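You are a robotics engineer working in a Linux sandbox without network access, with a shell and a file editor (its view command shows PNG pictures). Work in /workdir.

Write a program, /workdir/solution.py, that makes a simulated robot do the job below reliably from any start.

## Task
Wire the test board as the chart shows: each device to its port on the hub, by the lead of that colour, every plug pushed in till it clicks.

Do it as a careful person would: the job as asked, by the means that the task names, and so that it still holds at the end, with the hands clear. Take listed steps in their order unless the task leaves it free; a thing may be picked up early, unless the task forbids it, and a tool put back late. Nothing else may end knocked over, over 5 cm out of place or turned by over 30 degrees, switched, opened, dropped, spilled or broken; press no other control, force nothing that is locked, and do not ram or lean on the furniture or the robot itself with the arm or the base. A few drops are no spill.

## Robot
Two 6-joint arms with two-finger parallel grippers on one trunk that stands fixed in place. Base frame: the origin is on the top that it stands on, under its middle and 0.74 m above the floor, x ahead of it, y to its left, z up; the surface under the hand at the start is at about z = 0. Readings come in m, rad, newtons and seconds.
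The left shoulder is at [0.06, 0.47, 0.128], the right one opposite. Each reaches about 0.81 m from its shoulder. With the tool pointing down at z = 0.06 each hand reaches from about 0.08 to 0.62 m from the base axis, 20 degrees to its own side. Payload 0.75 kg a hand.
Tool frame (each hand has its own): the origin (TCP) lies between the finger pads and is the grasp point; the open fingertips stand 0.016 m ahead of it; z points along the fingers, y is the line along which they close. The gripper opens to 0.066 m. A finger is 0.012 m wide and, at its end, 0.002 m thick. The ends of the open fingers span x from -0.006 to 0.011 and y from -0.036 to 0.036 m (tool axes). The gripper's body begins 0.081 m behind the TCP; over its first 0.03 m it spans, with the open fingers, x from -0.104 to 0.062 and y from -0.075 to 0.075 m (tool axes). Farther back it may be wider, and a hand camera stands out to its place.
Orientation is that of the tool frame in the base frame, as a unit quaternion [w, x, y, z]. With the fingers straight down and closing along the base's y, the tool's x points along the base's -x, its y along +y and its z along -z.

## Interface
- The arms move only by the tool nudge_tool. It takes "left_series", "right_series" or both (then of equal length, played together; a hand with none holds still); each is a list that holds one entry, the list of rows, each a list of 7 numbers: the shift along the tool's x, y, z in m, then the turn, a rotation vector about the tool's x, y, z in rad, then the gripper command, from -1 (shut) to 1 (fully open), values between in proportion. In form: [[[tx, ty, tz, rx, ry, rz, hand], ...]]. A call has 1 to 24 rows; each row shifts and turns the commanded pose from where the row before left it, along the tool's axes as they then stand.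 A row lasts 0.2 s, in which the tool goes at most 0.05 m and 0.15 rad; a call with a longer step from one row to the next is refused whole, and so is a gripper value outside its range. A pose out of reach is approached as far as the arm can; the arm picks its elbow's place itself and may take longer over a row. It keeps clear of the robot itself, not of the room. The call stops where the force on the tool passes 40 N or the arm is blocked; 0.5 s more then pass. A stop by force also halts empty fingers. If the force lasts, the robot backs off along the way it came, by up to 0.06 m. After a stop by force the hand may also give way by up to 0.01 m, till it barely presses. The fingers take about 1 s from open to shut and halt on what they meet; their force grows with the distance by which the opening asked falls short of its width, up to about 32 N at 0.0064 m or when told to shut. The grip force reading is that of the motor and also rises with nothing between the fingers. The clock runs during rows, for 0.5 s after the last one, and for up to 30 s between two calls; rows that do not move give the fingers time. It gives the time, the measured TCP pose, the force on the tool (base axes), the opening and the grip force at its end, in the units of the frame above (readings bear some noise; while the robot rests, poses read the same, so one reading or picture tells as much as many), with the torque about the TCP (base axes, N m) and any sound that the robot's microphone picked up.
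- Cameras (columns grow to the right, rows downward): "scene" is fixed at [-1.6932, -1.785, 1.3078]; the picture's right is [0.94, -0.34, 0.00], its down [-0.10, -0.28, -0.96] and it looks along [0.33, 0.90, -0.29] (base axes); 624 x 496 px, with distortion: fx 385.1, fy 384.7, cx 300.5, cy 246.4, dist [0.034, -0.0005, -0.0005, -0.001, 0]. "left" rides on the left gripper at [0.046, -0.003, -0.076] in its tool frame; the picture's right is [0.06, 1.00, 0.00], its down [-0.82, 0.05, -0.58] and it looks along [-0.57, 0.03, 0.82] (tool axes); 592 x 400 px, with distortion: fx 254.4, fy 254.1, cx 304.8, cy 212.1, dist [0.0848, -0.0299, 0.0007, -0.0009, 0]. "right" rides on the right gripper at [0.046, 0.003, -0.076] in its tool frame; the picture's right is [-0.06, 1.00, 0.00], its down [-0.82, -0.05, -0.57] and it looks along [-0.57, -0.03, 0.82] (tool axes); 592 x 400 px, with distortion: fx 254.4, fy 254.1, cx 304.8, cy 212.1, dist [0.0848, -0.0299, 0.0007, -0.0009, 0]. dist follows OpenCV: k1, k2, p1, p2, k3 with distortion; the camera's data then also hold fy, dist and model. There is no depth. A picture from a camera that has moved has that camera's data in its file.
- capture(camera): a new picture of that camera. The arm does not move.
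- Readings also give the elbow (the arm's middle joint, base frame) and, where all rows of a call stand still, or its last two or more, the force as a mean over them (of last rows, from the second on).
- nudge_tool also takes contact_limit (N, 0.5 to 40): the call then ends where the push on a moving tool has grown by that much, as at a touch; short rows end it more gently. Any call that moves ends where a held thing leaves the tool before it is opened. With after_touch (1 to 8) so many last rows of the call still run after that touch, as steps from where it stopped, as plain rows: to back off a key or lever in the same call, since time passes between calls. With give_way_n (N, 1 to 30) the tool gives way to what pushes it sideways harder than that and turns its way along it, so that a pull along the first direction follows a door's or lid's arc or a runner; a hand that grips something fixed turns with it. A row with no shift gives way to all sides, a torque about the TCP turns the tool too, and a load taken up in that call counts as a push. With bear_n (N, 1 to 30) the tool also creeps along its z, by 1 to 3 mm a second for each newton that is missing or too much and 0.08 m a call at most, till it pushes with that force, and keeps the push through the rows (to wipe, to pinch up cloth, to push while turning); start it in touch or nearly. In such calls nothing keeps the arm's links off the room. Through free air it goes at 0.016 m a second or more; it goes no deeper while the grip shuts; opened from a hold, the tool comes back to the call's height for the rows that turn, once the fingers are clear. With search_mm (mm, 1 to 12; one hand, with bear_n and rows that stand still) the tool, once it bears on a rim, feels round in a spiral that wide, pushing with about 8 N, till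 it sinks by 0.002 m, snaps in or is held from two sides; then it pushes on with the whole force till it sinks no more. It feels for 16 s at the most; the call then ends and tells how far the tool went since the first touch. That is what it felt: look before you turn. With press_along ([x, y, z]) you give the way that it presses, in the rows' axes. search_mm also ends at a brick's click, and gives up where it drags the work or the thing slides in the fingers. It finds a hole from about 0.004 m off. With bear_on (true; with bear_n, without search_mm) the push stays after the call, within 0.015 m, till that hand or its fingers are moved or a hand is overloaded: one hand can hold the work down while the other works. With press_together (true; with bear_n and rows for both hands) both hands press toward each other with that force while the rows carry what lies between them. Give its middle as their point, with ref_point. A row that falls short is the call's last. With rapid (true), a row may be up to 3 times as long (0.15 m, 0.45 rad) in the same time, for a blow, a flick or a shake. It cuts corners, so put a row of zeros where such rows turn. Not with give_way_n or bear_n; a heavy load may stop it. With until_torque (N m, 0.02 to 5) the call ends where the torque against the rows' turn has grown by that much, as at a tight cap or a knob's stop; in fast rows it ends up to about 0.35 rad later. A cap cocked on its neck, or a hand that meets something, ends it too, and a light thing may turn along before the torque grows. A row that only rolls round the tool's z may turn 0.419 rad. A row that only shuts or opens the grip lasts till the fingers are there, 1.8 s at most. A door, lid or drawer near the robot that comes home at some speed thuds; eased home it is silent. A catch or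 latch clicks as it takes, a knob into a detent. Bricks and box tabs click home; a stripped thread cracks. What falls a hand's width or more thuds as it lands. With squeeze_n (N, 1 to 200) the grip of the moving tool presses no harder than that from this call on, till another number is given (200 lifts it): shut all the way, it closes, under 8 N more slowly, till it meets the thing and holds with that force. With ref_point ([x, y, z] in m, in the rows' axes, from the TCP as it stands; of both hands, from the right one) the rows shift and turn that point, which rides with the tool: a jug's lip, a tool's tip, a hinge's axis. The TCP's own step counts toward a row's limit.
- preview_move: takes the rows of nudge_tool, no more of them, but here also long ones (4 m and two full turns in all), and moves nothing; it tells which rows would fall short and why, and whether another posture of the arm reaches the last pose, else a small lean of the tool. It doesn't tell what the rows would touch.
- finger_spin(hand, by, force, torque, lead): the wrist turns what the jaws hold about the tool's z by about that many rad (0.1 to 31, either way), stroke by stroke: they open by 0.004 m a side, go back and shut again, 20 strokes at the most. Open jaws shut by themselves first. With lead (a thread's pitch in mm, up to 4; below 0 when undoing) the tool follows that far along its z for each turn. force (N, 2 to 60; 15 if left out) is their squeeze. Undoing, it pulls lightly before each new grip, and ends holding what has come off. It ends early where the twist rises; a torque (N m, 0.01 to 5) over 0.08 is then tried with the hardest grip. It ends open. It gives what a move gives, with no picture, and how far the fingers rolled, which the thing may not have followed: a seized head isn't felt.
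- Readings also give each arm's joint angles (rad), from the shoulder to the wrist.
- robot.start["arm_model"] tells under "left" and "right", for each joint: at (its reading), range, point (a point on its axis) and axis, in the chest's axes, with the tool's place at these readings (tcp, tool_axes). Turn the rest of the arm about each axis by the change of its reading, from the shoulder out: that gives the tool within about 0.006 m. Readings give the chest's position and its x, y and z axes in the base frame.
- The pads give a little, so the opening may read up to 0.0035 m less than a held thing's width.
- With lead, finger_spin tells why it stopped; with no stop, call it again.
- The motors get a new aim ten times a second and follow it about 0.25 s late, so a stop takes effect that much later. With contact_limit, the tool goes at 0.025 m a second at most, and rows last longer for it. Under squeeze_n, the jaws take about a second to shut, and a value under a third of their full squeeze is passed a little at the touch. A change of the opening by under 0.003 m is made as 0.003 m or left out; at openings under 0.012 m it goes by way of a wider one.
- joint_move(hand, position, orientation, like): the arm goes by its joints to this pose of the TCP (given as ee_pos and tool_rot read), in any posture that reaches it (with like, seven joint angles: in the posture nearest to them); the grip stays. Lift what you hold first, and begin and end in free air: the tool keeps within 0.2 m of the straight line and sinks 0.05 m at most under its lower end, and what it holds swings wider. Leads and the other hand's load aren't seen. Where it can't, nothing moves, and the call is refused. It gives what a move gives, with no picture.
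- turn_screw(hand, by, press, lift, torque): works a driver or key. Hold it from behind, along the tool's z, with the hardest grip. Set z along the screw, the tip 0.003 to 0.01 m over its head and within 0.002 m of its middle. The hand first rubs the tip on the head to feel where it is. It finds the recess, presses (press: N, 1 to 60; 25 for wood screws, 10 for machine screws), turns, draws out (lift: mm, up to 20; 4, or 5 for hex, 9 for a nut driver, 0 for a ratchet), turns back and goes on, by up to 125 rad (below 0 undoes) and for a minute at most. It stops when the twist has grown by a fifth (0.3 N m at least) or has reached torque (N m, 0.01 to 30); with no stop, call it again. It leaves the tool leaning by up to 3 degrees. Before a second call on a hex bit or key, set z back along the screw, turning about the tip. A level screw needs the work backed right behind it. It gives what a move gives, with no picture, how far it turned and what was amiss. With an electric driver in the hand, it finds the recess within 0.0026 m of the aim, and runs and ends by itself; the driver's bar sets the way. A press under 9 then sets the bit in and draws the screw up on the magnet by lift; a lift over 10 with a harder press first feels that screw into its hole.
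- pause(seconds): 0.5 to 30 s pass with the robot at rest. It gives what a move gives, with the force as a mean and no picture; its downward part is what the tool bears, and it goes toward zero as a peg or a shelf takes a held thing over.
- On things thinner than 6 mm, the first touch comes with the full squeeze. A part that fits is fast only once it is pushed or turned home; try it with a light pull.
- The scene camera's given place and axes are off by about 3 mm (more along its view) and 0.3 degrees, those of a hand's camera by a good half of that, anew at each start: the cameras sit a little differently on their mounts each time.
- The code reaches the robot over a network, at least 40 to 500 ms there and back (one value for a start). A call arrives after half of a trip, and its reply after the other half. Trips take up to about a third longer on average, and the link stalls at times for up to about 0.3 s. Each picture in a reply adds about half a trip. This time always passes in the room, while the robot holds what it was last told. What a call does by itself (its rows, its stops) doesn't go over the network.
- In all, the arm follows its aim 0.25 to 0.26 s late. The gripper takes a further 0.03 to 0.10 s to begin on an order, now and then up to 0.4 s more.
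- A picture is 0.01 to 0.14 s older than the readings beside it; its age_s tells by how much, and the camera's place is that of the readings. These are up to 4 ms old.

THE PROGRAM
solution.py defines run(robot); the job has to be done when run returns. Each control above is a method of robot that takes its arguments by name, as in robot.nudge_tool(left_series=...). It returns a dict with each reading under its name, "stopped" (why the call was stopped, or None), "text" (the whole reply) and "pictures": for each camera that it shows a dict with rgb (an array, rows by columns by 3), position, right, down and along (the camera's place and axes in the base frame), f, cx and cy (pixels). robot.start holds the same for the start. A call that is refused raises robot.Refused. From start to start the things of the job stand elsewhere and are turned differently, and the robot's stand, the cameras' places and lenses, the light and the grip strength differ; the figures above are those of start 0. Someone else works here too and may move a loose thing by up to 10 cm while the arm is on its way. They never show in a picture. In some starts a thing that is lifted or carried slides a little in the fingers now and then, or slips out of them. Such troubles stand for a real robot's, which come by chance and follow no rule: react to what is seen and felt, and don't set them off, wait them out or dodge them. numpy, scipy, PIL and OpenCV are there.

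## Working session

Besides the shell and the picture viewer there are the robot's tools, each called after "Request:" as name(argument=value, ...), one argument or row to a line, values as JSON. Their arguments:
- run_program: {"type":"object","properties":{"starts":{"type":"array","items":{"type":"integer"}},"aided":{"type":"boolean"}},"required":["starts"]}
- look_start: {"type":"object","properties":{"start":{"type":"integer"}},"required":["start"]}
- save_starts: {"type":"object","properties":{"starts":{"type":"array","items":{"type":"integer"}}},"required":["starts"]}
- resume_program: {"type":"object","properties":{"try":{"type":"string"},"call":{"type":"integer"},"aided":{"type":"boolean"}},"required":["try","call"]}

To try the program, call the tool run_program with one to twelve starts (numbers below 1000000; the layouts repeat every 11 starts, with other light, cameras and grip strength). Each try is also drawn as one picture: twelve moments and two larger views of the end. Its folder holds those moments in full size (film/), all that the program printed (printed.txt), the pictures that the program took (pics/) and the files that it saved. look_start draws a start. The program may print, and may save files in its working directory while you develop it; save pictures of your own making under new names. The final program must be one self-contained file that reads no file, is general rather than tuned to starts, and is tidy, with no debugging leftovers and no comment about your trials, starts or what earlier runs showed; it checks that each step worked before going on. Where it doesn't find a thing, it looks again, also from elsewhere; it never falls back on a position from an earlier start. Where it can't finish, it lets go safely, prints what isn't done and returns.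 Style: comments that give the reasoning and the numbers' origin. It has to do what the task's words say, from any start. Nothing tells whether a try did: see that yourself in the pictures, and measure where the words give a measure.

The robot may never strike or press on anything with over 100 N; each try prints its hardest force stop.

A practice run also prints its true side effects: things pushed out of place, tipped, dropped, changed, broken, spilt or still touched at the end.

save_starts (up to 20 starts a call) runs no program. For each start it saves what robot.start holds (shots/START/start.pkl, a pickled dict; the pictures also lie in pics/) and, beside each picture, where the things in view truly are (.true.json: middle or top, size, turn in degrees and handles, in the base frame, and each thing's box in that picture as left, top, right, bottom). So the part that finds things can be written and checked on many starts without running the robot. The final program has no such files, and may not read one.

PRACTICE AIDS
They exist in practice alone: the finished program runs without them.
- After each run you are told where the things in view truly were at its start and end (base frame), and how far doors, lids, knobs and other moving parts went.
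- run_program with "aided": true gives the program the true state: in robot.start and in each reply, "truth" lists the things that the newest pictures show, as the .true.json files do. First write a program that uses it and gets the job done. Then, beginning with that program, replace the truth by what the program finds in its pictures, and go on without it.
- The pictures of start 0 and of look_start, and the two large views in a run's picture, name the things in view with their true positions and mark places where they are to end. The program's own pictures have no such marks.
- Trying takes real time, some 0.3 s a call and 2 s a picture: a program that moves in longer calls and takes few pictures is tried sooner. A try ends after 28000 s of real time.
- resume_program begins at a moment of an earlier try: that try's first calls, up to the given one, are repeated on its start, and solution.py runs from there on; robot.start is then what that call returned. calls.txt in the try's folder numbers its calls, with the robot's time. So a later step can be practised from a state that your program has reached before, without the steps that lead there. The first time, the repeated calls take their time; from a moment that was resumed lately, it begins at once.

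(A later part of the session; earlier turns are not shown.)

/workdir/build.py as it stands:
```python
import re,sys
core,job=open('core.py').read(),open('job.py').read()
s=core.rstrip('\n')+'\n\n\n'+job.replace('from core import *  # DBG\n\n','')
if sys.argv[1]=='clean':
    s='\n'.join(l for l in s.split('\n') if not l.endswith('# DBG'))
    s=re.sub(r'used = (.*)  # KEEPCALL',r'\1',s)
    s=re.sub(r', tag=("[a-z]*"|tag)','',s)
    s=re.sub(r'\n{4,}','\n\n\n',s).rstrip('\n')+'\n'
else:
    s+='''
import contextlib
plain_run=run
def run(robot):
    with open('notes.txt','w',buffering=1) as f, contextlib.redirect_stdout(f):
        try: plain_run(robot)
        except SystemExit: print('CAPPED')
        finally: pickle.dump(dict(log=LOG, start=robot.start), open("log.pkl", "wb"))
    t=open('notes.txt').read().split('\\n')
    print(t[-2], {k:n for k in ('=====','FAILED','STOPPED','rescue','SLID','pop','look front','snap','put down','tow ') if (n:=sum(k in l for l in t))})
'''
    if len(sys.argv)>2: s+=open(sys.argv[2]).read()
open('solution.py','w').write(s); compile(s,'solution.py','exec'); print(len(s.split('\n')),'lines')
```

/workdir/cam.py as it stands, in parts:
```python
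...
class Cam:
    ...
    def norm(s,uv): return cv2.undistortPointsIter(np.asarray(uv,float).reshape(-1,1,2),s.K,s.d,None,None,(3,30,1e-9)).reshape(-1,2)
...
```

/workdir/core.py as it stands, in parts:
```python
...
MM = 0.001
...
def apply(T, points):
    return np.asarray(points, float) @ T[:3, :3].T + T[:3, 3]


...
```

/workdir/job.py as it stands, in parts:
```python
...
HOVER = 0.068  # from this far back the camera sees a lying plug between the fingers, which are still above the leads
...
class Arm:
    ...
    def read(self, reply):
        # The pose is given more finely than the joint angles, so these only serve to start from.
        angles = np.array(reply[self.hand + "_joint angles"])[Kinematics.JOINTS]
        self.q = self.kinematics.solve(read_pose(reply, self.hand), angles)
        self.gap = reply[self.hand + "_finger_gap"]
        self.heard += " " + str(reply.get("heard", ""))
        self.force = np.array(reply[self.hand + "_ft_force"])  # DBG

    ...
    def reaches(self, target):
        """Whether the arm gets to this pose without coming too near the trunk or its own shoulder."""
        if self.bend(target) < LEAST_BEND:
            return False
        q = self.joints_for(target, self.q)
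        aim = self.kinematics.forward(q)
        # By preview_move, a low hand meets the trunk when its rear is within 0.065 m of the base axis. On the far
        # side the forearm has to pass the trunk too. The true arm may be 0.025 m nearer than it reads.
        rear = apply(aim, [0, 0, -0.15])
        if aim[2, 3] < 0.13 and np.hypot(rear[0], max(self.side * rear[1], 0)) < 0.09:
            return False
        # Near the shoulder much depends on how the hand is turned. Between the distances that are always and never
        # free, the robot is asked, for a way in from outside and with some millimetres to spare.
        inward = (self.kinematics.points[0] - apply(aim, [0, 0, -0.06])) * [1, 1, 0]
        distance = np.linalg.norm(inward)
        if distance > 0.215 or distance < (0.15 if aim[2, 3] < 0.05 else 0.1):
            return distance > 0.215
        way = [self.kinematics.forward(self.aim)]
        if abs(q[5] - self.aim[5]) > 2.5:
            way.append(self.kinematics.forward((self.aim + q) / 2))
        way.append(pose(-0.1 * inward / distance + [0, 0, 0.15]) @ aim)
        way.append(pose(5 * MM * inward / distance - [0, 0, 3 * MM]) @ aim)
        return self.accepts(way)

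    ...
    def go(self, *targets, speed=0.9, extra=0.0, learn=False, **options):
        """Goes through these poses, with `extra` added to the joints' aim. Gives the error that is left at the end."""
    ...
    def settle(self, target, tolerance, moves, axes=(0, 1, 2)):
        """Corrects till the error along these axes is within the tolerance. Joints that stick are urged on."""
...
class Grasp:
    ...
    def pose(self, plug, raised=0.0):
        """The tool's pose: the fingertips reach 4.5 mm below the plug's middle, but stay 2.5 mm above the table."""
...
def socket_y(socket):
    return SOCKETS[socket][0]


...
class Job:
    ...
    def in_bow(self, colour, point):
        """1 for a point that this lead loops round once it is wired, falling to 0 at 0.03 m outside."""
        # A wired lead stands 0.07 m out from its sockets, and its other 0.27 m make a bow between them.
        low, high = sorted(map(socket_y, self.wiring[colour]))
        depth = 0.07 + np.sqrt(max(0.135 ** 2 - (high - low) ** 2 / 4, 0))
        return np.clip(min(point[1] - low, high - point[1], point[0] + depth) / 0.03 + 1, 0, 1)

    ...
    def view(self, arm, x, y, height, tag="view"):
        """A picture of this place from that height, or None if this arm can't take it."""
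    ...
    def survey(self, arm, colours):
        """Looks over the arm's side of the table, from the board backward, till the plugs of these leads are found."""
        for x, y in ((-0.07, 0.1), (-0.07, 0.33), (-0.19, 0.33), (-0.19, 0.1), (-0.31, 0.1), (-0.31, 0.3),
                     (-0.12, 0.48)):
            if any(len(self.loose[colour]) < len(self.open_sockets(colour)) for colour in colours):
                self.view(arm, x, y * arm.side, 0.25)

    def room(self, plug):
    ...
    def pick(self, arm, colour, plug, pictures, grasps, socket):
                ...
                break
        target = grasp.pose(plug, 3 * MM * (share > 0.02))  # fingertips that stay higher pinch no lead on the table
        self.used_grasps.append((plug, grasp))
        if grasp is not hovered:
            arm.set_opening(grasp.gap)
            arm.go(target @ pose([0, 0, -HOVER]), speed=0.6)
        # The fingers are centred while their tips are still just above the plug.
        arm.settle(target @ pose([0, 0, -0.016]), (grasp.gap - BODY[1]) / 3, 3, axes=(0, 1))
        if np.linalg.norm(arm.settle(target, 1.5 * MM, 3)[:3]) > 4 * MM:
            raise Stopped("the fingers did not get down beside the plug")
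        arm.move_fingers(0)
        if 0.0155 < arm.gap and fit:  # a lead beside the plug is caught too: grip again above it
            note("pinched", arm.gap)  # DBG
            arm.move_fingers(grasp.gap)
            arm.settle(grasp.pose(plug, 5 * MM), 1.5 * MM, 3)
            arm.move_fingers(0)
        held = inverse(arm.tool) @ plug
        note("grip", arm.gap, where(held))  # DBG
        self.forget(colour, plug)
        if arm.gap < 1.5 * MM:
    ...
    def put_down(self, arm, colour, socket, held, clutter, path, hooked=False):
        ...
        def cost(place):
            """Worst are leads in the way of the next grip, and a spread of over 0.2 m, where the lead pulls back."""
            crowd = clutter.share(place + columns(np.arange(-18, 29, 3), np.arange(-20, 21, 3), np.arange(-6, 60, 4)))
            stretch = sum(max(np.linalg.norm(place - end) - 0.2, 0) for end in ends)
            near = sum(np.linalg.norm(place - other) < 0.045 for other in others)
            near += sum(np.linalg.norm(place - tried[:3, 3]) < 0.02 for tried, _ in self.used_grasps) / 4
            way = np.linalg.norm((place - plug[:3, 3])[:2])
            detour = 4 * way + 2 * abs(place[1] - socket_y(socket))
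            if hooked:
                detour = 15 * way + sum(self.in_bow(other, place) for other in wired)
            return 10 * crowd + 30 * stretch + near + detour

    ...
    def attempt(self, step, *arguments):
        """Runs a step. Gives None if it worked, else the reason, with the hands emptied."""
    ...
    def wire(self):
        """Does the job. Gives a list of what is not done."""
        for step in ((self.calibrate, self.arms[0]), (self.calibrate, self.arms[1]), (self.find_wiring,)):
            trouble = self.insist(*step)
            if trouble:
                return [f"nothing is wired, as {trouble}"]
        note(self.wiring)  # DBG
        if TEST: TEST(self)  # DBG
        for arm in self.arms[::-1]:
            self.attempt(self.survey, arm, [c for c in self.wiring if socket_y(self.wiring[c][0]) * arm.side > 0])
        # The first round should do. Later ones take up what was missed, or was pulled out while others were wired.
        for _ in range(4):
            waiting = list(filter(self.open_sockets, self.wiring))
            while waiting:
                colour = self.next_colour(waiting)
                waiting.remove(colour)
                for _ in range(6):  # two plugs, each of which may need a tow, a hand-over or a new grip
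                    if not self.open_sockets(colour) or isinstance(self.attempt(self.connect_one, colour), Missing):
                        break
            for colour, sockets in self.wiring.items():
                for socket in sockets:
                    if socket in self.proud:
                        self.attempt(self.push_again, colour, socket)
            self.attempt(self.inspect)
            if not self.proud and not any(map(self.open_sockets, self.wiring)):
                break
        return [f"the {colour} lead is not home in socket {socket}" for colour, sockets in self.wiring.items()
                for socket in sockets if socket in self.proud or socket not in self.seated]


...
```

```bash
cd /workdir && python - <<'EOF'
s=open('job.py').read()
old='''        # By preview_move, a low hand meets the trunk when its rear is within 0.065 m of the base axis. On the far
        # side the forearm has to pass the trunk too. The true arm may be 0.025 m nearer than it reads.
        rear = apply(aim, [0, 0, -0.15])
        if aim[2, 3] < 0.13 and np.hypot(rear[0], max(self.side * rear[1], 0)) < 0.09:
            return False
'''
new='''        # By preview_move, a hand meets the trunk within 0.065 m of the base axis: a low one with its rear, a high one
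        # with its fingers. On the far side the forearm has to pass the trunk too. The true arm may be 0.025 m nearer.
        x, y, _ = apply(aim, [0, 0, -0.15 if aim[2, 3] < 0.13 else 0])
        if np.hypot(max(x, 0), max(self.side * y, 0)) < 0.09:
            return False
'''
assert old in s; s=s.replace(old,new)
old='''                self.view(arm, x, y * arm.side, 0.25)
'''
new='''                self.attempt(self.view, arm, x, y * arm.side, 0.25)
'''
assert old in s; s=s.replace(old,new)
old='''            self.attempt(self.survey, arm, [c for c in self.wiring if socket_y(self.wiring[c][0]) * arm.side > 0])
'''
new='''            self.survey(arm, [colour for colour, (device, _) in self.wiring.items() if socket_y(device) * arm.side > 0])
'''
assert old in s; s=s.replace(old,new)
old='''                detour = 15 * way + sum(self.in_bow(other, place) for other in wired)
'''
new='''                detour = (way / 0.055) ** 2 + sum(self.in_bow(other, place) for other in wired)
'''
assert old in s; s=s.replace(old,new)
old='''        if np.linalg.norm(arm.settle(target, 1.5 * MM, 3)[:3]) > 4 * MM:
            raise Stopped'''
new='''        if np.linalg.norm(arm.settle(target, 1.5 * MM, 3)[:3]) > 4 * MM:
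            arm.bias = np.zeros(6)  # it has been learning from a touch
            arm.go(target @ pose([0, 0, -HOVER]), speed=0.6)
            raise Stopped'''
assert old in s; s=s.replace(old,new)
open('job.py','w').write(s)
EOF
python build.py clean && grep -n -E "DBG|KEEPCALL|note\(|tag=|LOG|pickle|truth" solution.py; awk 'length>120' solution.py | wc -l; wc -l solution.py; python -c "import ast;ast.parse(open('/workdir/solution.py').read())"; sed -n 300,612p core.py
```

```text
1706 lines
0
1705 solution.py
    v = np.c_[random.uniform([0.15, -0.25, -20 * DEG], [0.7, 0.25, 20 * DEG], (30000, 3)),
              random.normal(0, errors, (30000, 4))]
    v, _ = evolve(score, v, np.r_[10 * MM, 10 * MM, 1.5 * DEG, errors / 3], random)
    places, turns = poses(v[None])
    return pose([v[0], v[1], 0], rotvec([0, 0, v[2]])), pose(places[0], turns[0])


def face_grid(y, z):
    return np.stack(np.broadcast_arrays(0.0, y[None, :], z[:, None]), -1)


def socket_pattern(shape, level, cell, blur):
    """A socket seen square on: its dark mouth, its bright rim and 2 mm of the face around it."""
    half = np.array(MOUTH[shape]) / 2
    ny, nz = np.ceil((half + RIM + 2 * MM) / cell).astype(int)
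    y, z = np.abs(np.arange(-ny, ny + 1) * cell)[None], np.abs(np.arange(-nz, nz + 1) * cell)[:, None]
    outside = np.hypot(y, z) - half[0] if shape == "round" else np.maximum(y - half[0], z - half[1])
    ramp = lambda d: np.clip(d / cell + 0.5, 0, 1)
    pattern = 0.06 + 0.94 * ramp(outside) + (level - 1) * ramp(outside - RIM)
    return cv2.GaussianBlur(pattern.astype(np.float32), (0, 0), blur[0] / cell, sigmaY=blur[1] / cell)


def find_sockets(picture, reach, skip=()):
    """Seeks each socket within `reach` of where the picture's pose puts it. Gives name, place, pixel and match."""
    found = []
    cell = 0.3 * MM  # the board's front is resampled square on, finer than a pixel at the nearest view
    for name, (y, shape, level) in SOCKETS.items():
        centre = np.array([0, y, SOCKET_Z])
        uv = picture.project([centre, centre + [0, MM, 0], centre + [0, 0, MM]])
        scale = np.linalg.norm(uv[1:] - uv[0], axis=1) / MM
        # Under 0.4 px a millimetre the lowest mouth is only two pixels high.
        if name in skip or scale.min() < 0.4 / MM or picture.sample(picture.clear, uv[None, :1])[0, 0] < 1:
            continue
        pattern = socket_pattern(shape, level, cell, 0.8 / scale)  # the lens blurs by about 0.8 px
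        # In a view from above, an error of the pose moves the socket farther in z than in y.
        n = (reach / cell * np.array([np.clip(scale[0] / scale[1], 1, 3), 1])).astype(int) + 1
        nz, ny = np.array(pattern.shape) // 2 + n
        grid = face_grid(y + np.arange(-ny, ny + 1) * cell, SOCKET_Z + np.arange(-nz, nz + 1) * cell)
        patch = picture.sample(picture.grey, picture.project(grid))
        # Taking off most of the local mean leaves the rim to decide, not the shadows and reflections on the face.
        sharp = lambda a: a - 0.8 * cv2.GaussianBlur(a, (0, 0), 2 * MM / cell, borderType=cv2.BORDER_REPLICATE)
        match = cv2.matchTemplate(sharp(patch), sharp(pattern), cv2.TM_CCOEFF_NORMED)
        i, j = np.unravel_index(np.argmax(match), match.shape)
        # A peak on the border is no peak, and a weak one may be the lettering above the socket.
        if not (0 < i < 2 * n[0] and 0 < j < 2 * n[1]) or match[i, j] < 0.65:
            continue
        dz = (i - n[0] + peak_offset(*match[i - 1:i + 2, j])) * cell
        dy = (j - n[1] + peak_offset(*match[i, j - 1:j + 2])) * cell
        found.append((name, centre, picture.project(centre + [0, dy, dz]), match[i, j]))
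    return found


def find_plank_edge(picture, reach):
    """Seeks the plank's foot, which stays in view where the fingers hide the sockets. Gives place, pixel and normal."""
    found = []
    cell = 0.25 * MM
    offsets = np.arange(-reach - 3 * MM, reach + 3 * MM, cell)
    strip = face_grid(np.linspace(-8 * MM, 8 * MM, 12), np.zeros(1))
    for y in np.arange(-0.36, 0.361, 0.024):
        point = np.array([PLANK_EDGE[0], y, PLANK_EDGE[1]])
        across = np.cross(point - picture.pose[:3, 3], [0, 1, 0])
        across /= np.linalg.norm(across)
        pixels = picture.project(point + strip + offsets[:, None, None] * across)
        if picture.sample(picture.clear, pixels).min() < 1:
            continue
        # The median over the 16 mm strip ignores a lead that crosses it. The edge is where red overtakes green.
        rgb = np.median(picture.sample(picture.rgb, pixels), axis=1)
        scale = np.linalg.norm(pixels[-1, 0] - pixels[0, 0]) / len(offsets)
        slope = gaussian_filter1d(rgb[:, 0] - rgb[:, 1], 1.0 / scale, order=1)
        k = int(np.argmax(slope))
        n = int(3 * MM / cell)
        if not n <= k < len(slope) - n:
            continue
        # It counts only with green 3 mm before it and brown 3 mm behind it.
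        table, wood = rgb[k - n], rgb[k + n]
        if not (table[1] > 1.05 * table[0] and 1.05 * wood[1] < wood[0] < 1.6 * wood[1] and wood[1] > 1.2 * wood[2]):
            continue
        seen = point + across * (offsets[k] + cell * peak_offset(*slope[k - 1:k + 2]))
        a, b = picture.project([seen, seen + [0, MM, 0]])
        along = (b - a) / np.linalg.norm(b - a)
        found.append((point, a, np.array([-along[1], along[0]])))
    return found


# ----------------------------------------------------- The chart -----------------------------------------------------

# The chart stands behind the board. It shows a row of devices and, below them, a dark bar with the hub's ports. A line
# leaves each device downward and enters its port from above, so the colours at these ends tell the wiring and the
# crossings between them needn't be traced. Places on it are in mm: u to the left, v up from the row of devices.
DEVICES = ["battery", "drive", "arm", "sensor", "camera", "lamp"]
PORTS = ["POWER", "1", "2", "3", "4", "5", "USB", "LAMP"]
DEVICE_U, PORT_U = (2.5 - np.arange(6)) * 67.4, (3.5 - np.arange(8)) * 49.0
# The devices' colours as a share of the paper's, and the hues of the printed lines.
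DEVICE_INKS = [(0.3, 0.42, 0.7), (0.52, 0.51, 0.53), (0.8, 0.28, 0.26), (0.28, 0.6, 0.6), (1, 1, 1), (1, 0.82, 0.28)]
LINE_HUES = {"red": 3, "orange": 25, "yellow": 50, "blue": 220, "purple": 272}
# Where to seek it, as x, y, z, turn and backward lean of the row of devices: the middle of the search and its spread.
CHART_MIDDLE = np.array([0.255, 0, 0.199, 0, 27 * DEG])
CHART_SPREAD = np.array([0.02, 0.1, 0.01, 4 * DEG, 3 * DEG])


def chart_pixels(picture, charts, places):
    """The pixels of these places on the chart, for each of several poses of the chart."""
    x, y, z, yaw, lean = charts.T[:, :, None].astype(np.float32)
    left, up = np.array(list(places), np.float32).T * MM
    back = up * np.sin(lean)
    points = [x + back * np.cos(yaw) - left * np.sin(yaw), y + back * np.sin(yaw) + left * np.cos(yaw),
              z + up * np.cos(lean)]
    return picture.project(np.stack(points, -1))


def find_chart(picture, rgb):
    """The chart's pose, from the devices' colours, the paper around them and the bar's upper edge; or None."""
    marks = [(u + du, v, ink) for u, ink in zip(DEVICE_U, DEVICE_INKS) for du in (-25, 0, 25) for v in (-12, 12)]
    marks += [(u + du, v, (1, 1, 1)) for u in DEVICE_U for du, v in ((-20, -22), (20, -22), (-34, 0), (34, 0), (0, 22))]
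    for u in np.r_[PORT_U - 20, PORT_U + 20]:
        marks += [(u, -116, (1, 1, 1)), (u, -126, (0.28, 0.27, 0.28))]
    places, inks = [mark[:2] for mark in marks], np.log(np.array([mark[2] for mark in marks], np.float32) + 0.1)
    image = np.log(rgb + 0.1)

    def score(charts):
        uv = chart_pixels(picture, charts, places)
        fit = (likeness(picture.sample(image, uv) - inks) * picture.sample(picture.clear, uv)).sum(1)
        return fit - 0.5 * (((charts - CHART_MIDDLE) / CHART_SPREAD) ** 2).sum(1)

    random = np.random.default_rng(0)
    chart, best = evolve(score, random.normal(CHART_MIDDLE, CHART_SPREAD, (20000, 5)), CHART_SPREAD / 5, random)
    note("chart", np.r_[chart[:3] / MM, chart[3:] / DEG], round(best / len(marks), 2))  # DBG
    return chart if best >= 0.3 * len(marks) else None  # a perfect match scores 0.7 a mark


def line_misfits(across):
    """How badly each colour fits a line, from its cross-section in steps of 1 mm with bare paper at both ends."""
    across = across / np.maximum(across[:3].mean(0), across[-3:].mean(0))
    hues, saturations, _ = cv2.cvtColor(across[None, 8:-8], cv2.COLOR_RGB2HSV)[0].T
    hue, coloured = hues[np.argmax(saturations)], np.clip(saturations.max() / 0.25 - 0.5, 0, 1)
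    # The white line shows only by its grey outline, which tells it from a port without a line.
    outlined = np.clip((1 - across[6:-6].mean(1).min()) / 0.08, 0, 1)
    misfits = [min(abs((hue - h + 180) % 360 - 180) / 40, 1) + 1 - coloured for h in LINE_HUES.values()]
    return misfits + [coloured + 1 - outlined]


def read_chart(picture):
    """The wiring as {colour: (device, port)}, or None if this picture doesn't show it beyond doubt."""
    # The brighter half of the field between the devices and the bar is bare paper, which sets the white balance.
    field = itertools.product(range(-80, 81, 4), range(-110, -20, 4))
    middle = picture.sample(picture.rgb, chart_pixels(picture, CHART_MIDDLE[None], field))[0]
    rgb = picture.rgb / np.median(middle[middle.sum(1) >= np.median(middle.sum(1))], axis=0)
    chart = find_chart(picture, rgb)
    if chart is None:
        return None
    ends = []
    for names, us, vs in ((DEVICES, DEVICE_U, (-51, -53, -55)), (PORTS, PORT_U, (-106, -110, -114))):
        misfits = []
        for u in us:
            places = itertools.product(u + np.arange(-16, 17), vs)
            uv = chart_pixels(picture, chart[None], places).reshape(-1, len(vs), 2)
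            if picture.sample(picture.clear, uv).min() < 1:
                return None
            misfits.append(line_misfits(picture.sample(rgb, uv).mean(1)))
        # Each colour is used once, which settles a doubt between neighbouring hues.
        colours, chosen = linear_sum_assignment(np.transpose(misfits))
        note("   ", [names[k] for k in chosen], np.transpose(misfits)[colours, chosen] * 10, np.array(misfits)[:, -1] * 10)  # DBG
        if np.transpose(misfits)[colours, chosen].max() > 0.6:
            return None
        ends.append([names[k] for k in chosen])
    wiring = dict(zip([*LINE_HUES, "white"], zip(*ends)))
    # A lead has like plugs at both ends, so a pair of unlike sockets means a misreading.
    return wiring if all(SOCKETS[device][1] == SOCKETS[port][1] for device, port in wiring.values()) else None


# ----------------------------------------------------- The plugs -----------------------------------------------------

# A plug is a box with rounded edges. It has a metal nose in front and a tapered boot, where the lead enters, behind.
BODY = np.array([28, 15, 14]) * MM
ROUNDING = 1.8 * MM
BOOT_LENGTH, BOOT_RADIUS = 10 * MM, 4.5 * MM
NOSE = {"round": 8 * MM, "flat": 8 * MM, "block": 12 * MM}
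# What has a plug's colour: its body, its boot and the first piece of lead. On a white plug the nose looks white too.
PLUG_PARTS = [box_corners(-14 * MM, 14 * MM, 14 * MM, 13 * MM), box_corners(-24 * MM, -14 * MM, 6.5 * MM, 6.5 * MM),
              box_corners(-34 * MM, -24 * MM, 3.5 * MM, 3.5 * MM)]
FLAT_NOSE = box_corners(14 * MM, 21 * MM, 11 * MM, 4 * MM)
HALF_TURN = pose(rotation=np.diag([-1.0, -1.0, 1.0]))
# How far a plug may be from the expected pose, along and about its own axes. One picture tells little of depth and
# tilt, so these are held tight wherever the table, the pads or a socket settle them.
LYING = np.r_[2 * MM, 3 * MM, 0.5 * MM, 1 * DEG, 1 * DEG, 8 * DEG]
PROPPED = np.r_[5 * MM, 5 * MM, 3 * MM, 15 * DEG, 10 * DEG, 15 * DEG]
SEEN_LYING = np.r_[3 * MM, 3 * MM, 0.2 * MM, DEG, DEG, 5 * DEG]
SEEN_PROPPED = np.r_[3 * MM, 3 * MM, 2 * MM, 8 * DEG, 6 * DEG, 5 * DEG]
HELD = np.r_[0.5 * MM, MM, 0.4 * MM, DEG, 0.6 * DEG, DEG]
SLID = np.r_[5 * MM, MM, 2 * MM, DEG, 10 * DEG, DEG]
IN_SOCKET = np.r_[3 * MM, MM, 0.5 * MM, DEG, DEG, 3 * DEG]


def seat(socket, out=0.0):
    """The pose of a plug that is home in this socket, or `out` short of it."""
    return pose([-BODY[0] / 2 - out, SOCKETS[socket][0], SOCKET_Z])


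def same(plug, other):
    """Whether two sightings are of one plug: two plugs can't lie closer than their width."""
    return np.linalg.norm(plug[:3, 3] - other[:3, 3]) < 0.013


def body_outline(eye):
    """Points on the plug's outline as seen from `eye`, and the outward direction at each (plug frame)."""
    core = BODY / 2 - ROUNDING
    points, normals, corners = [], [], {}
    # A rounded edge belongs to the outline where the line of sight grazes it.
    for axis, sj, sk in itertools.product(range(3), (-1, 1), (-1, 1)):
        j, k = (axis + 1) % 3, (axis + 2) % 3
        middle, normal = np.zeros(3), np.zeros(3)
        middle[j], middle[k] = sj * core[j], sk * core[k]
        view = eye - middle
        normal[j], normal[k] = view[k], -view[j]
        normal *= np.sign(normal[j] * sj + normal[k] * sk) / np.linalg.norm(normal)
        if min(normal[j] * sj, normal[k] * sk) >= 0:
            edge = middle + np.outer(np.linspace(-1, 1, (14, 12, 7)[axis]), np.eye(3)[axis] * core)
            points += list(edge)
            normals += [normal] * len(edge)
            for end in (edge[0], edge[-1]):
                corners.setdefault(tuple(end), []).append(normal)
    for corner, sides in corners.items():
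        for share in (0.33, 0.67):
            points.append(corner)
            normals.append(share * sides[0] + (1 - share) * sides[-1])
    normals = np.array(normals) / np.linalg.norm(normals, axis=1, keepdims=True)
    points = np.array(points) + ROUNDING * normals
    # Where the boot or the lead is in line with a point, there is the same colour on both sides and no edge to see.
    rays = (points - eye) / np.linalg.norm(points - eye, axis=1, keepdims=True)
    keep = np.ones(len(points), bool)
    for back in np.linspace(2 * MM, 2 * BOOT_LENGTH, 12):
        radius = np.interp(back, [0, BOOT_LENGTH], [BOOT_RADIUS, 3 * MM]) + 0.6 * MM
        keep &= np.linalg.norm(np.cross(rays, [-BODY[0] / 2 - back, 0, 0] - eye), axis=1) > radius
    return points[keep], normals[keep]


def outline_edges(picture, colour, plug, camera, reach, darker):
    """Seeks the plug's edge across its expected outline, `reach` pixels each way.

    An edge is where the plug's colour ends, or falls below the share `darker` of its brightness, as it does in its
    glow on the table or the fingers. Gives point, pixel and normal for each, and how many could have been found.
    """
    points, normals = body_outline(apply(inverse(plug), camera[:3, 3]))
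    if colour == "white" and reach > 3:  # a wide search would take the nose's tip for the body's front
        points, normals = points[normals[:, 0] < 0.1], normals[normals[:, 0] < 0.1]
    uv = picture.project(apply(plug, points), camera)
    out = picture.project(apply(plug, points + MM * normals), camera) - uv
    out /= np.linalg.norm(out, axis=1, keepdims=True)
    # There are four samples to a pixel, so 12 samples are the 3 px that are looked at on either side of an edge.
    offsets = np.arange(-reach - 3, reach + 3.01, 0.25)
    lines, sideways = uv[:, None] + offsets[None, :, None] * out[:, None], out[:, None, ::-1] * [1, -1]
    inside = picture.sample(picture.mask(colour), lines)
    clear = picture.sample(picture.clear, lines)
    rgb = np.mean([picture.sample(picture.rgb, lines + s * sideways) for s in (-1, 0, 1)], axis=0)
    window = np.lib.stride_tricks.sliding_window_view
    own, light = window(inside, 6, axis=1).mean(-1), window(rgb.max(-1), 6, axis=1).mean(-1)
    darker = np.where((colour == "white") & (normals[:, :1] > 0.1), 0.88, darker)  # the nose is only a little greyer
    leaves = (own[:, 1:-18] > 0.7) & ((own[:, 18:-1] < 0.5) | (light[:, 18:-1] < darker * light[:, 1:-18]))
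    seen = window(clear, 25, axis=1).min(-1) > 0.99
    strength = np.linalg.norm(gaussian_filter1d(rgb, 3, axis=1, order=1), axis=2)
    peak = (strength[:, 12:-12] >= strength[:, 11:-13]) & (strength[:, 12:-12] > strength[:, 13:-11])
    worth = strength[:, 12:-12] * (peak & seen & leaves) / (1 + (offsets[12:-12] / reach) ** 2)
    found = []
    for i, k in enumerate(np.argmax(worth, axis=1)):
        if worth[i, k] > 0:
            offset = offsets[k + 12] + 0.25 * peak_offset(*strength[i, k + 11:k + 14])
            found.append((points[i], uv[i] + out[i] * offset, out[i]))
    # Hidden points are excused, but no more than 30 % of them: a glimpse of an edge is not yet a plug.
    return found, max(clear[:, np.abs(offsets) <= 3].min(1).sum(), len(found), 0.7 * len(points))


def fit_plug(picture, colour, expected, spread, camera, reaches=(6, 3, 2), darker=0.45):
    """Fits a plug's outline to the picture. Gives its pose and the share of the outline that lies on an edge."""
    v = np.zeros(6)
    information = np.diag(1 / np.asarray(spread) ** 2)
    share = 0.0
    for reach in reaches:
        found, total = outline_edges(picture, colour, expected @ step_pose(v), camera, reach, darker)
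        if len(found) < 8:
            return expected @ step_pose(v), 0.0
        points, seen, normals = (np.array(column) for column in zip(*found))

        def misses(w):
            pixels = picture.project(apply(expected @ step_pose(w), points), camera)
            return ((pixels - seen) * normals).sum(1) / 0.6  # in units of an edge's scatter, 0.6 px

        for tolerance in (2 * reach, reach, 1.5):  # stray edges lose their weight step by step
            r, J = jacobian(misses, v)
            weight = 1 / (1 + (r / tolerance) ** 2)
            v = v - np.linalg.solve(information + J.T @ (J * weight[:, None]), J.T @ (weight * r) + information @ v)
        share = np.sum(np.abs(misses(v)) < 2) / total
    return expected @ step_pose(v), share


def boot_evidence(picture, mask, plug):
    """From 0.5 if the plug's colour shows where this pose has its boot, to -0.5 if it doesn't; 0 if that is hidden."""
    pixels = picture.project(apply(plug, [[(x * MM, 0, MM) for x in range(-26, -17)]]))
    return np.mean((picture.sample(mask, pixels) - 0.5) * picture.sample(picture.clear, pixels))


def rough_pose(plan, known, middle, eye, shapes):
    """The lying pose near `middle` whose shadow on the plan (1 mm a cell, centred there) covers the colour best."""
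    rated, half = [], len(plan) // 2 - 14  # this leaves half a plug's length to shift by
    for parts, yaw in itertools.product(shapes, np.arange(0, 360, 10) * DEG):
        drawn = np.zeros((2 * half + 1, 2 * half + 1), np.float32)
        for part in parts:
            p = apply(pose(middle, rotvec([0, 0, yaw])), part)
            p = eye + (p - eye) * ((middle[2] - eye[2]) / (p[:, 2:] - eye[2]))
            corners = (((p - middle)[:, 1::-1] / MM + half) * 4).astype(np.int32)
            cv2.fillConvexPoly(drawn, cv2.convexHull(corners), 1.0, shift=2)
        both, own = (cv2.matchTemplate(image, drawn, cv2.TM_CCORR) for image in (plan * known, known))
        _, best, _, (j, i) = cv2.minMaxLoc(both / (own + (plan * known).sum() - both + 1))  # overlap over union
        rated.append((best, pose(middle + np.array([i - 14, j - 14, 0]) * MM, rotvec([0, 0, yaw]))))
```

```bash
cd /workdir && cp job.py old/job_040.py && cp core.py old/core_040.py && python build.py debug && cat nt.sh
```

```text
1765 lines
#!/bin/bash
# nt.sh RUN FROM TO [regex of lines to drop]
awk -v a=$2 -v b=$3 '$1>=a && $1<=b' runs/$1/notes.txt | grep -v -E "${4:-push|settled|eased|HEARD|chart|^[0-9]+ +\[|stands}" | sed 's/  */ /g; s/\[ /[/g; s/np.float64//g' | cut -c1-${5:-150}
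```

Request:
run_program(
  starts=[111,113,116,110],
  aided=true,
)

```text
start 111: the program ran to its end; ended at 972 s after 657 calls; force stops 0; side effects: none; picture: runs/040_start111/film.png
truly, at the start (base frame, m): purple plug middle [0.223, -0.017, 0.007], turned -95.0 degrees; purple plug middle [0.218, -0.079, 0.007], turned -95.0 degrees; white lead middle [0.052, -0.21, 0.003]; orange lead middle [0.176, -0.256, 0.003]; orange plug middle [0.214, -0.158, 0.007], turned -69.0 degrees; orange plug middle [0.236, -0.216, 0.007], turned -69.0 degrees; wiring chart middle [0.515, -0.134, 0.133], turned -91.0 degrees
truly, at the end (base frame, m): red lead middle [0.201, 0.225, 0.026]; red plug middle [0.281, 0.33, 0.04], turned -90.0 degrees; yellow lead middle [0.199, 0.152, 0.023]; yellow plug middle [0.283, 0.252, 0.04], turned -90.0 degrees; blue plug middle [0.283, 0.182, 0.04], turned -90.0 degrees; purple lead middle [0.193, -0.099, 0.023]; purple plug middle [0.283, -0.182, 0.04], turned -90.0 degrees; white lead middle [0.195, -0.162, 0.02]; white plug middle [0.28, -0.084, 0.039], turned -93.0 degrees; white plug middle [0.281, -0.252, 0.04], turned -90.0 degrees; orange lead middle [0.207, -0.233, 0.021]; orange plug middle [0.281, -0.119, 0.04], turned -90.0 degrees; orange plug middle [0.281, -0.324, 0.04], turned -91.0 degrees; wiring chart middle [0.515, -0.134, 0.133], turned -91.0 degrees
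All leads are plugged in as the chart shows. {'=====': 15, 'SLID': 1, 'look front': 13, 'snap': 12, 'put down': 3, 'tow ': 1}

start 113: the program ran to its end; ended at 1030 s after 478 calls; force stops 0; side effects: none; picture: runs/040_start113/film.png
truly, at the start (base frame, m): yellow lead middle [0.13, 0.079, 0.003]; yellow plug middle [0.219, 0.131, 0.007], turned -77.0 degrees; yellow plug middle [0.233, 0.071, 0.007], turned -77.0 degrees; blue lead middle [0.121, -0.021, 0.003]; blue plug middle [0.215, 0.02, 0.007], turned -83.0 degrees; blue plug middle [0.223, -0.041, 0.007], turned -83.0 degrees; purple lead middle [0.125, -0.117, 0.003]; purple plug middle [0.228, -0.123, 0.007], turned -111.0 degrees; purple plug middle [0.206, -0.181, 0.007], turned -111.0 degrees; white lead middle [0.137, -0.307, 0.003]; white plug middle [0.231, -0.282, 0.007], turned -93.0 degrees; white plug middle [0.228, -0.344, 0.007], turned -93.0 degrees; orange lead middle [-0.026, -0.318, 0.003]; orange plug middle [0.072, -0.29, 0.007], turned -92.0 degrees; orange plug middle [0.069, -0.352, 0.007], turned -92.0 degrees; wiring chart middle [0.522, -0.162, 0.133], turned -89.0 degrees
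truly, at the end (base frame, m): red lead middle [0.201, 0.125, 0.028]; red plug middle [0.281, 0.23, 0.041], turned -90.0 degrees; yellow lead middle [0.199, 0.052, 0.024]; yellow plug middle [0.283, 0.152, 0.04], turned -90.0 degrees; yellow plug middle [0.283, -0.049, 0.041], turned -90.0 degrees; blue lead middle [0.187, 0.027, 0.02]; blue plug middle [0.281, 0.08, 0.039], turned -85.0 degrees; purple lead middle [0.193, -0.199, 0.024]; purple plug middle [0.283, -0.117, 0.04], turned -90.0 degrees; purple plug middle [0.283, -0.282, 0.04], turned -91.0 degrees; white lead middle [0.195, -0.268, 0.022]; white plug middle [0.281, -0.185, 0.04], turned -90.0 degrees; white plug middle [0.281, -0.352, 0.04], turned -90.0 degrees; orange lead middle [0.199, -0.322, 0.028]; orange plug middle [0.281, -0.219, 0.041], turned -89.0 degrees; orange plug middle [0.281, -0.423, 0.04], turned -92.0 degrees
All leads are plugged in as the chart shows. {'=====': 16, 'look front': 14, 'snap': 12, 'put down': 3, 'tow ': 1}

start 116: the program ran to its end; ended at 1420 s after 742 calls; force stops 3, the hardest at 40 N; side effects: none; picture: runs/040_start116/film.png
truly, at the start (base frame, m): red lead middle [0.341, 0.274, 0.003]; red plug middle [0.428, 0.326, 0.007], turned -77.0 degrees; red plug middle [0.442, 0.266, 0.007], turned -77.0 degrees; yellow lead middle [0.338, 0.165, 0.003]; yellow plug middle [0.44, 0.179, 0.007], turned -100.0 degrees; yellow plug middle [0.43, 0.118, 0.007], turned -100.0 degrees; blue lead middle [0.333, -0.015, 0.003]; blue plug middle [0.411, 0.054, 0.007], turned -66.0 degrees; blue plug middle [0.436, -0.003, 0.007], turned -66.0 degrees; purple lead middle [0.268, -0.125, 0.003]; purple plug middle [0.367, -0.097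, 0.007], turned -92.0 degrees; purple plug middle [0.365, -0.159, 0.007], turned -92.0 degrees; white lead middle [0.332, -0.198, 0.003]; white plug middle [0.437, -0.202, 0.007], turned -117.0 degrees; white plug middle [0.409, -0.258, 0.007], turned -117.0 degrees; orange lead middle [0.311, -0.382, 0.003]
truly, at the end (base frame, m): red lead middle [0.4, 0.175, 0.027]; red plug middle [0.481, 0.28, 0.04], turned -89.0 degrees; yellow lead middle [0.398, 0.102, 0.026]; yellow plug middle [0.482, 0.202, 0.04], turned -89.0 degrees; blue plug middle [0.483, 0.132, 0.04], turned -90.0 degrees; purple lead middle [0.405, -0.129, 0.027]; purple plug middle [0.483, -0.231, 0.04], turned -92.0 degrees; white lead middle [0.437, -0.222, 0.043]; white plug middle [0.481, -0.135, 0.04], turned 90.0 degrees; white plug middle [0.481, -0.302, 0.04], turned -91.0 degrees; orange lead middle [0.407, -0.25, 0.037]; orange plug middle [0.48, -0.373, 0.04], turned -93.0 degrees
All leads are plugged in as the chart shows. {'=====': 29, 'FAILED': 3, 'STOPPED': 3, 'rescue': 5, 'SLID': 2, 'pop': 1, 'look front': 22, 'snap': 13, 'put down': 12}

start 110: the program ran to its end; ended at 782 s after 331 calls; force stops 0; side effects: none; picture: runs/040_start110/film.png
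truly, at the start (base frame, m): red lead middle [0.204, 0.33, 0.003]; red plug middle [0.302, 0.359, 0.007], turned -91.0 degrees; red plug middle [0.3, 0.297, 0.007], turned -91.0 degrees; blue lead middle [0.206, 0.113, 0.003]; blue plug middle [0.3, 0.17, 0.007], turned -97.0 degrees; blue plug middle [0.292, 0.108, 0.007], turned -97.0 degrees; purple lead middle [0.117, -0.026, 0.003]; purple plug middle [0.219, -0.042, 0.007], turned -116.0 degrees; purple plug middle [0.192, -0.098, 0.007], turned -116.0 degrees; white lead middle [0.205, -0.144, 0.003]; white plug middle [0.284, -0.072, 0.007], turned -77.0 degrees; white plug middle [0.298, -0.132, 0.007], turned -77.0 degrees; orange plug middle [0.261, -0.329, 0.007], turned -111.0 degrees; orange plug middle [0.239, -0.387, 0.007], turned -111.0 degrees; wiring chart middle [0.577, -0.059, 0.133], turned -88.0 degrees
truly, at the end (base frame, m): red lead middle [0.251, 0.224, 0.026]; red plug middle [0.331, 0.33, 0.04], turned -89.0 degrees; yellow lead middle [0.249, 0.152, 0.025]; yellow plug middle [0.333, 0.252, 0.04], turned -90.0 degrees; blue lead middle [0.247, 0.106, 0.021]; blue plug middle [0.333, 0.182, 0.04], turned -90.0 degrees; purple lead middle [0.243, -0.099, 0.023]; purple plug middle [0.333, -0.182, 0.04], turned -90.0 degrees; white lead middle [0.246, -0.179, 0.021]; white plug middle [0.331, -0.085, 0.04], turned -90.0 degrees; white plug middle [0.331, -0.252, 0.04], turned -90.0 degrees; orange lead middle [0.249, -0.221, 0.028]; orange plug middle [0.331, -0.119, 0.04], turned -90.0 degrees; orange plug middle [0.331, -0.324, 0.041], turned -90.0 degrees
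All leads are plugged in as the chart shows. {'=====': 12, 'look front': 12, 'snap': 12}
```

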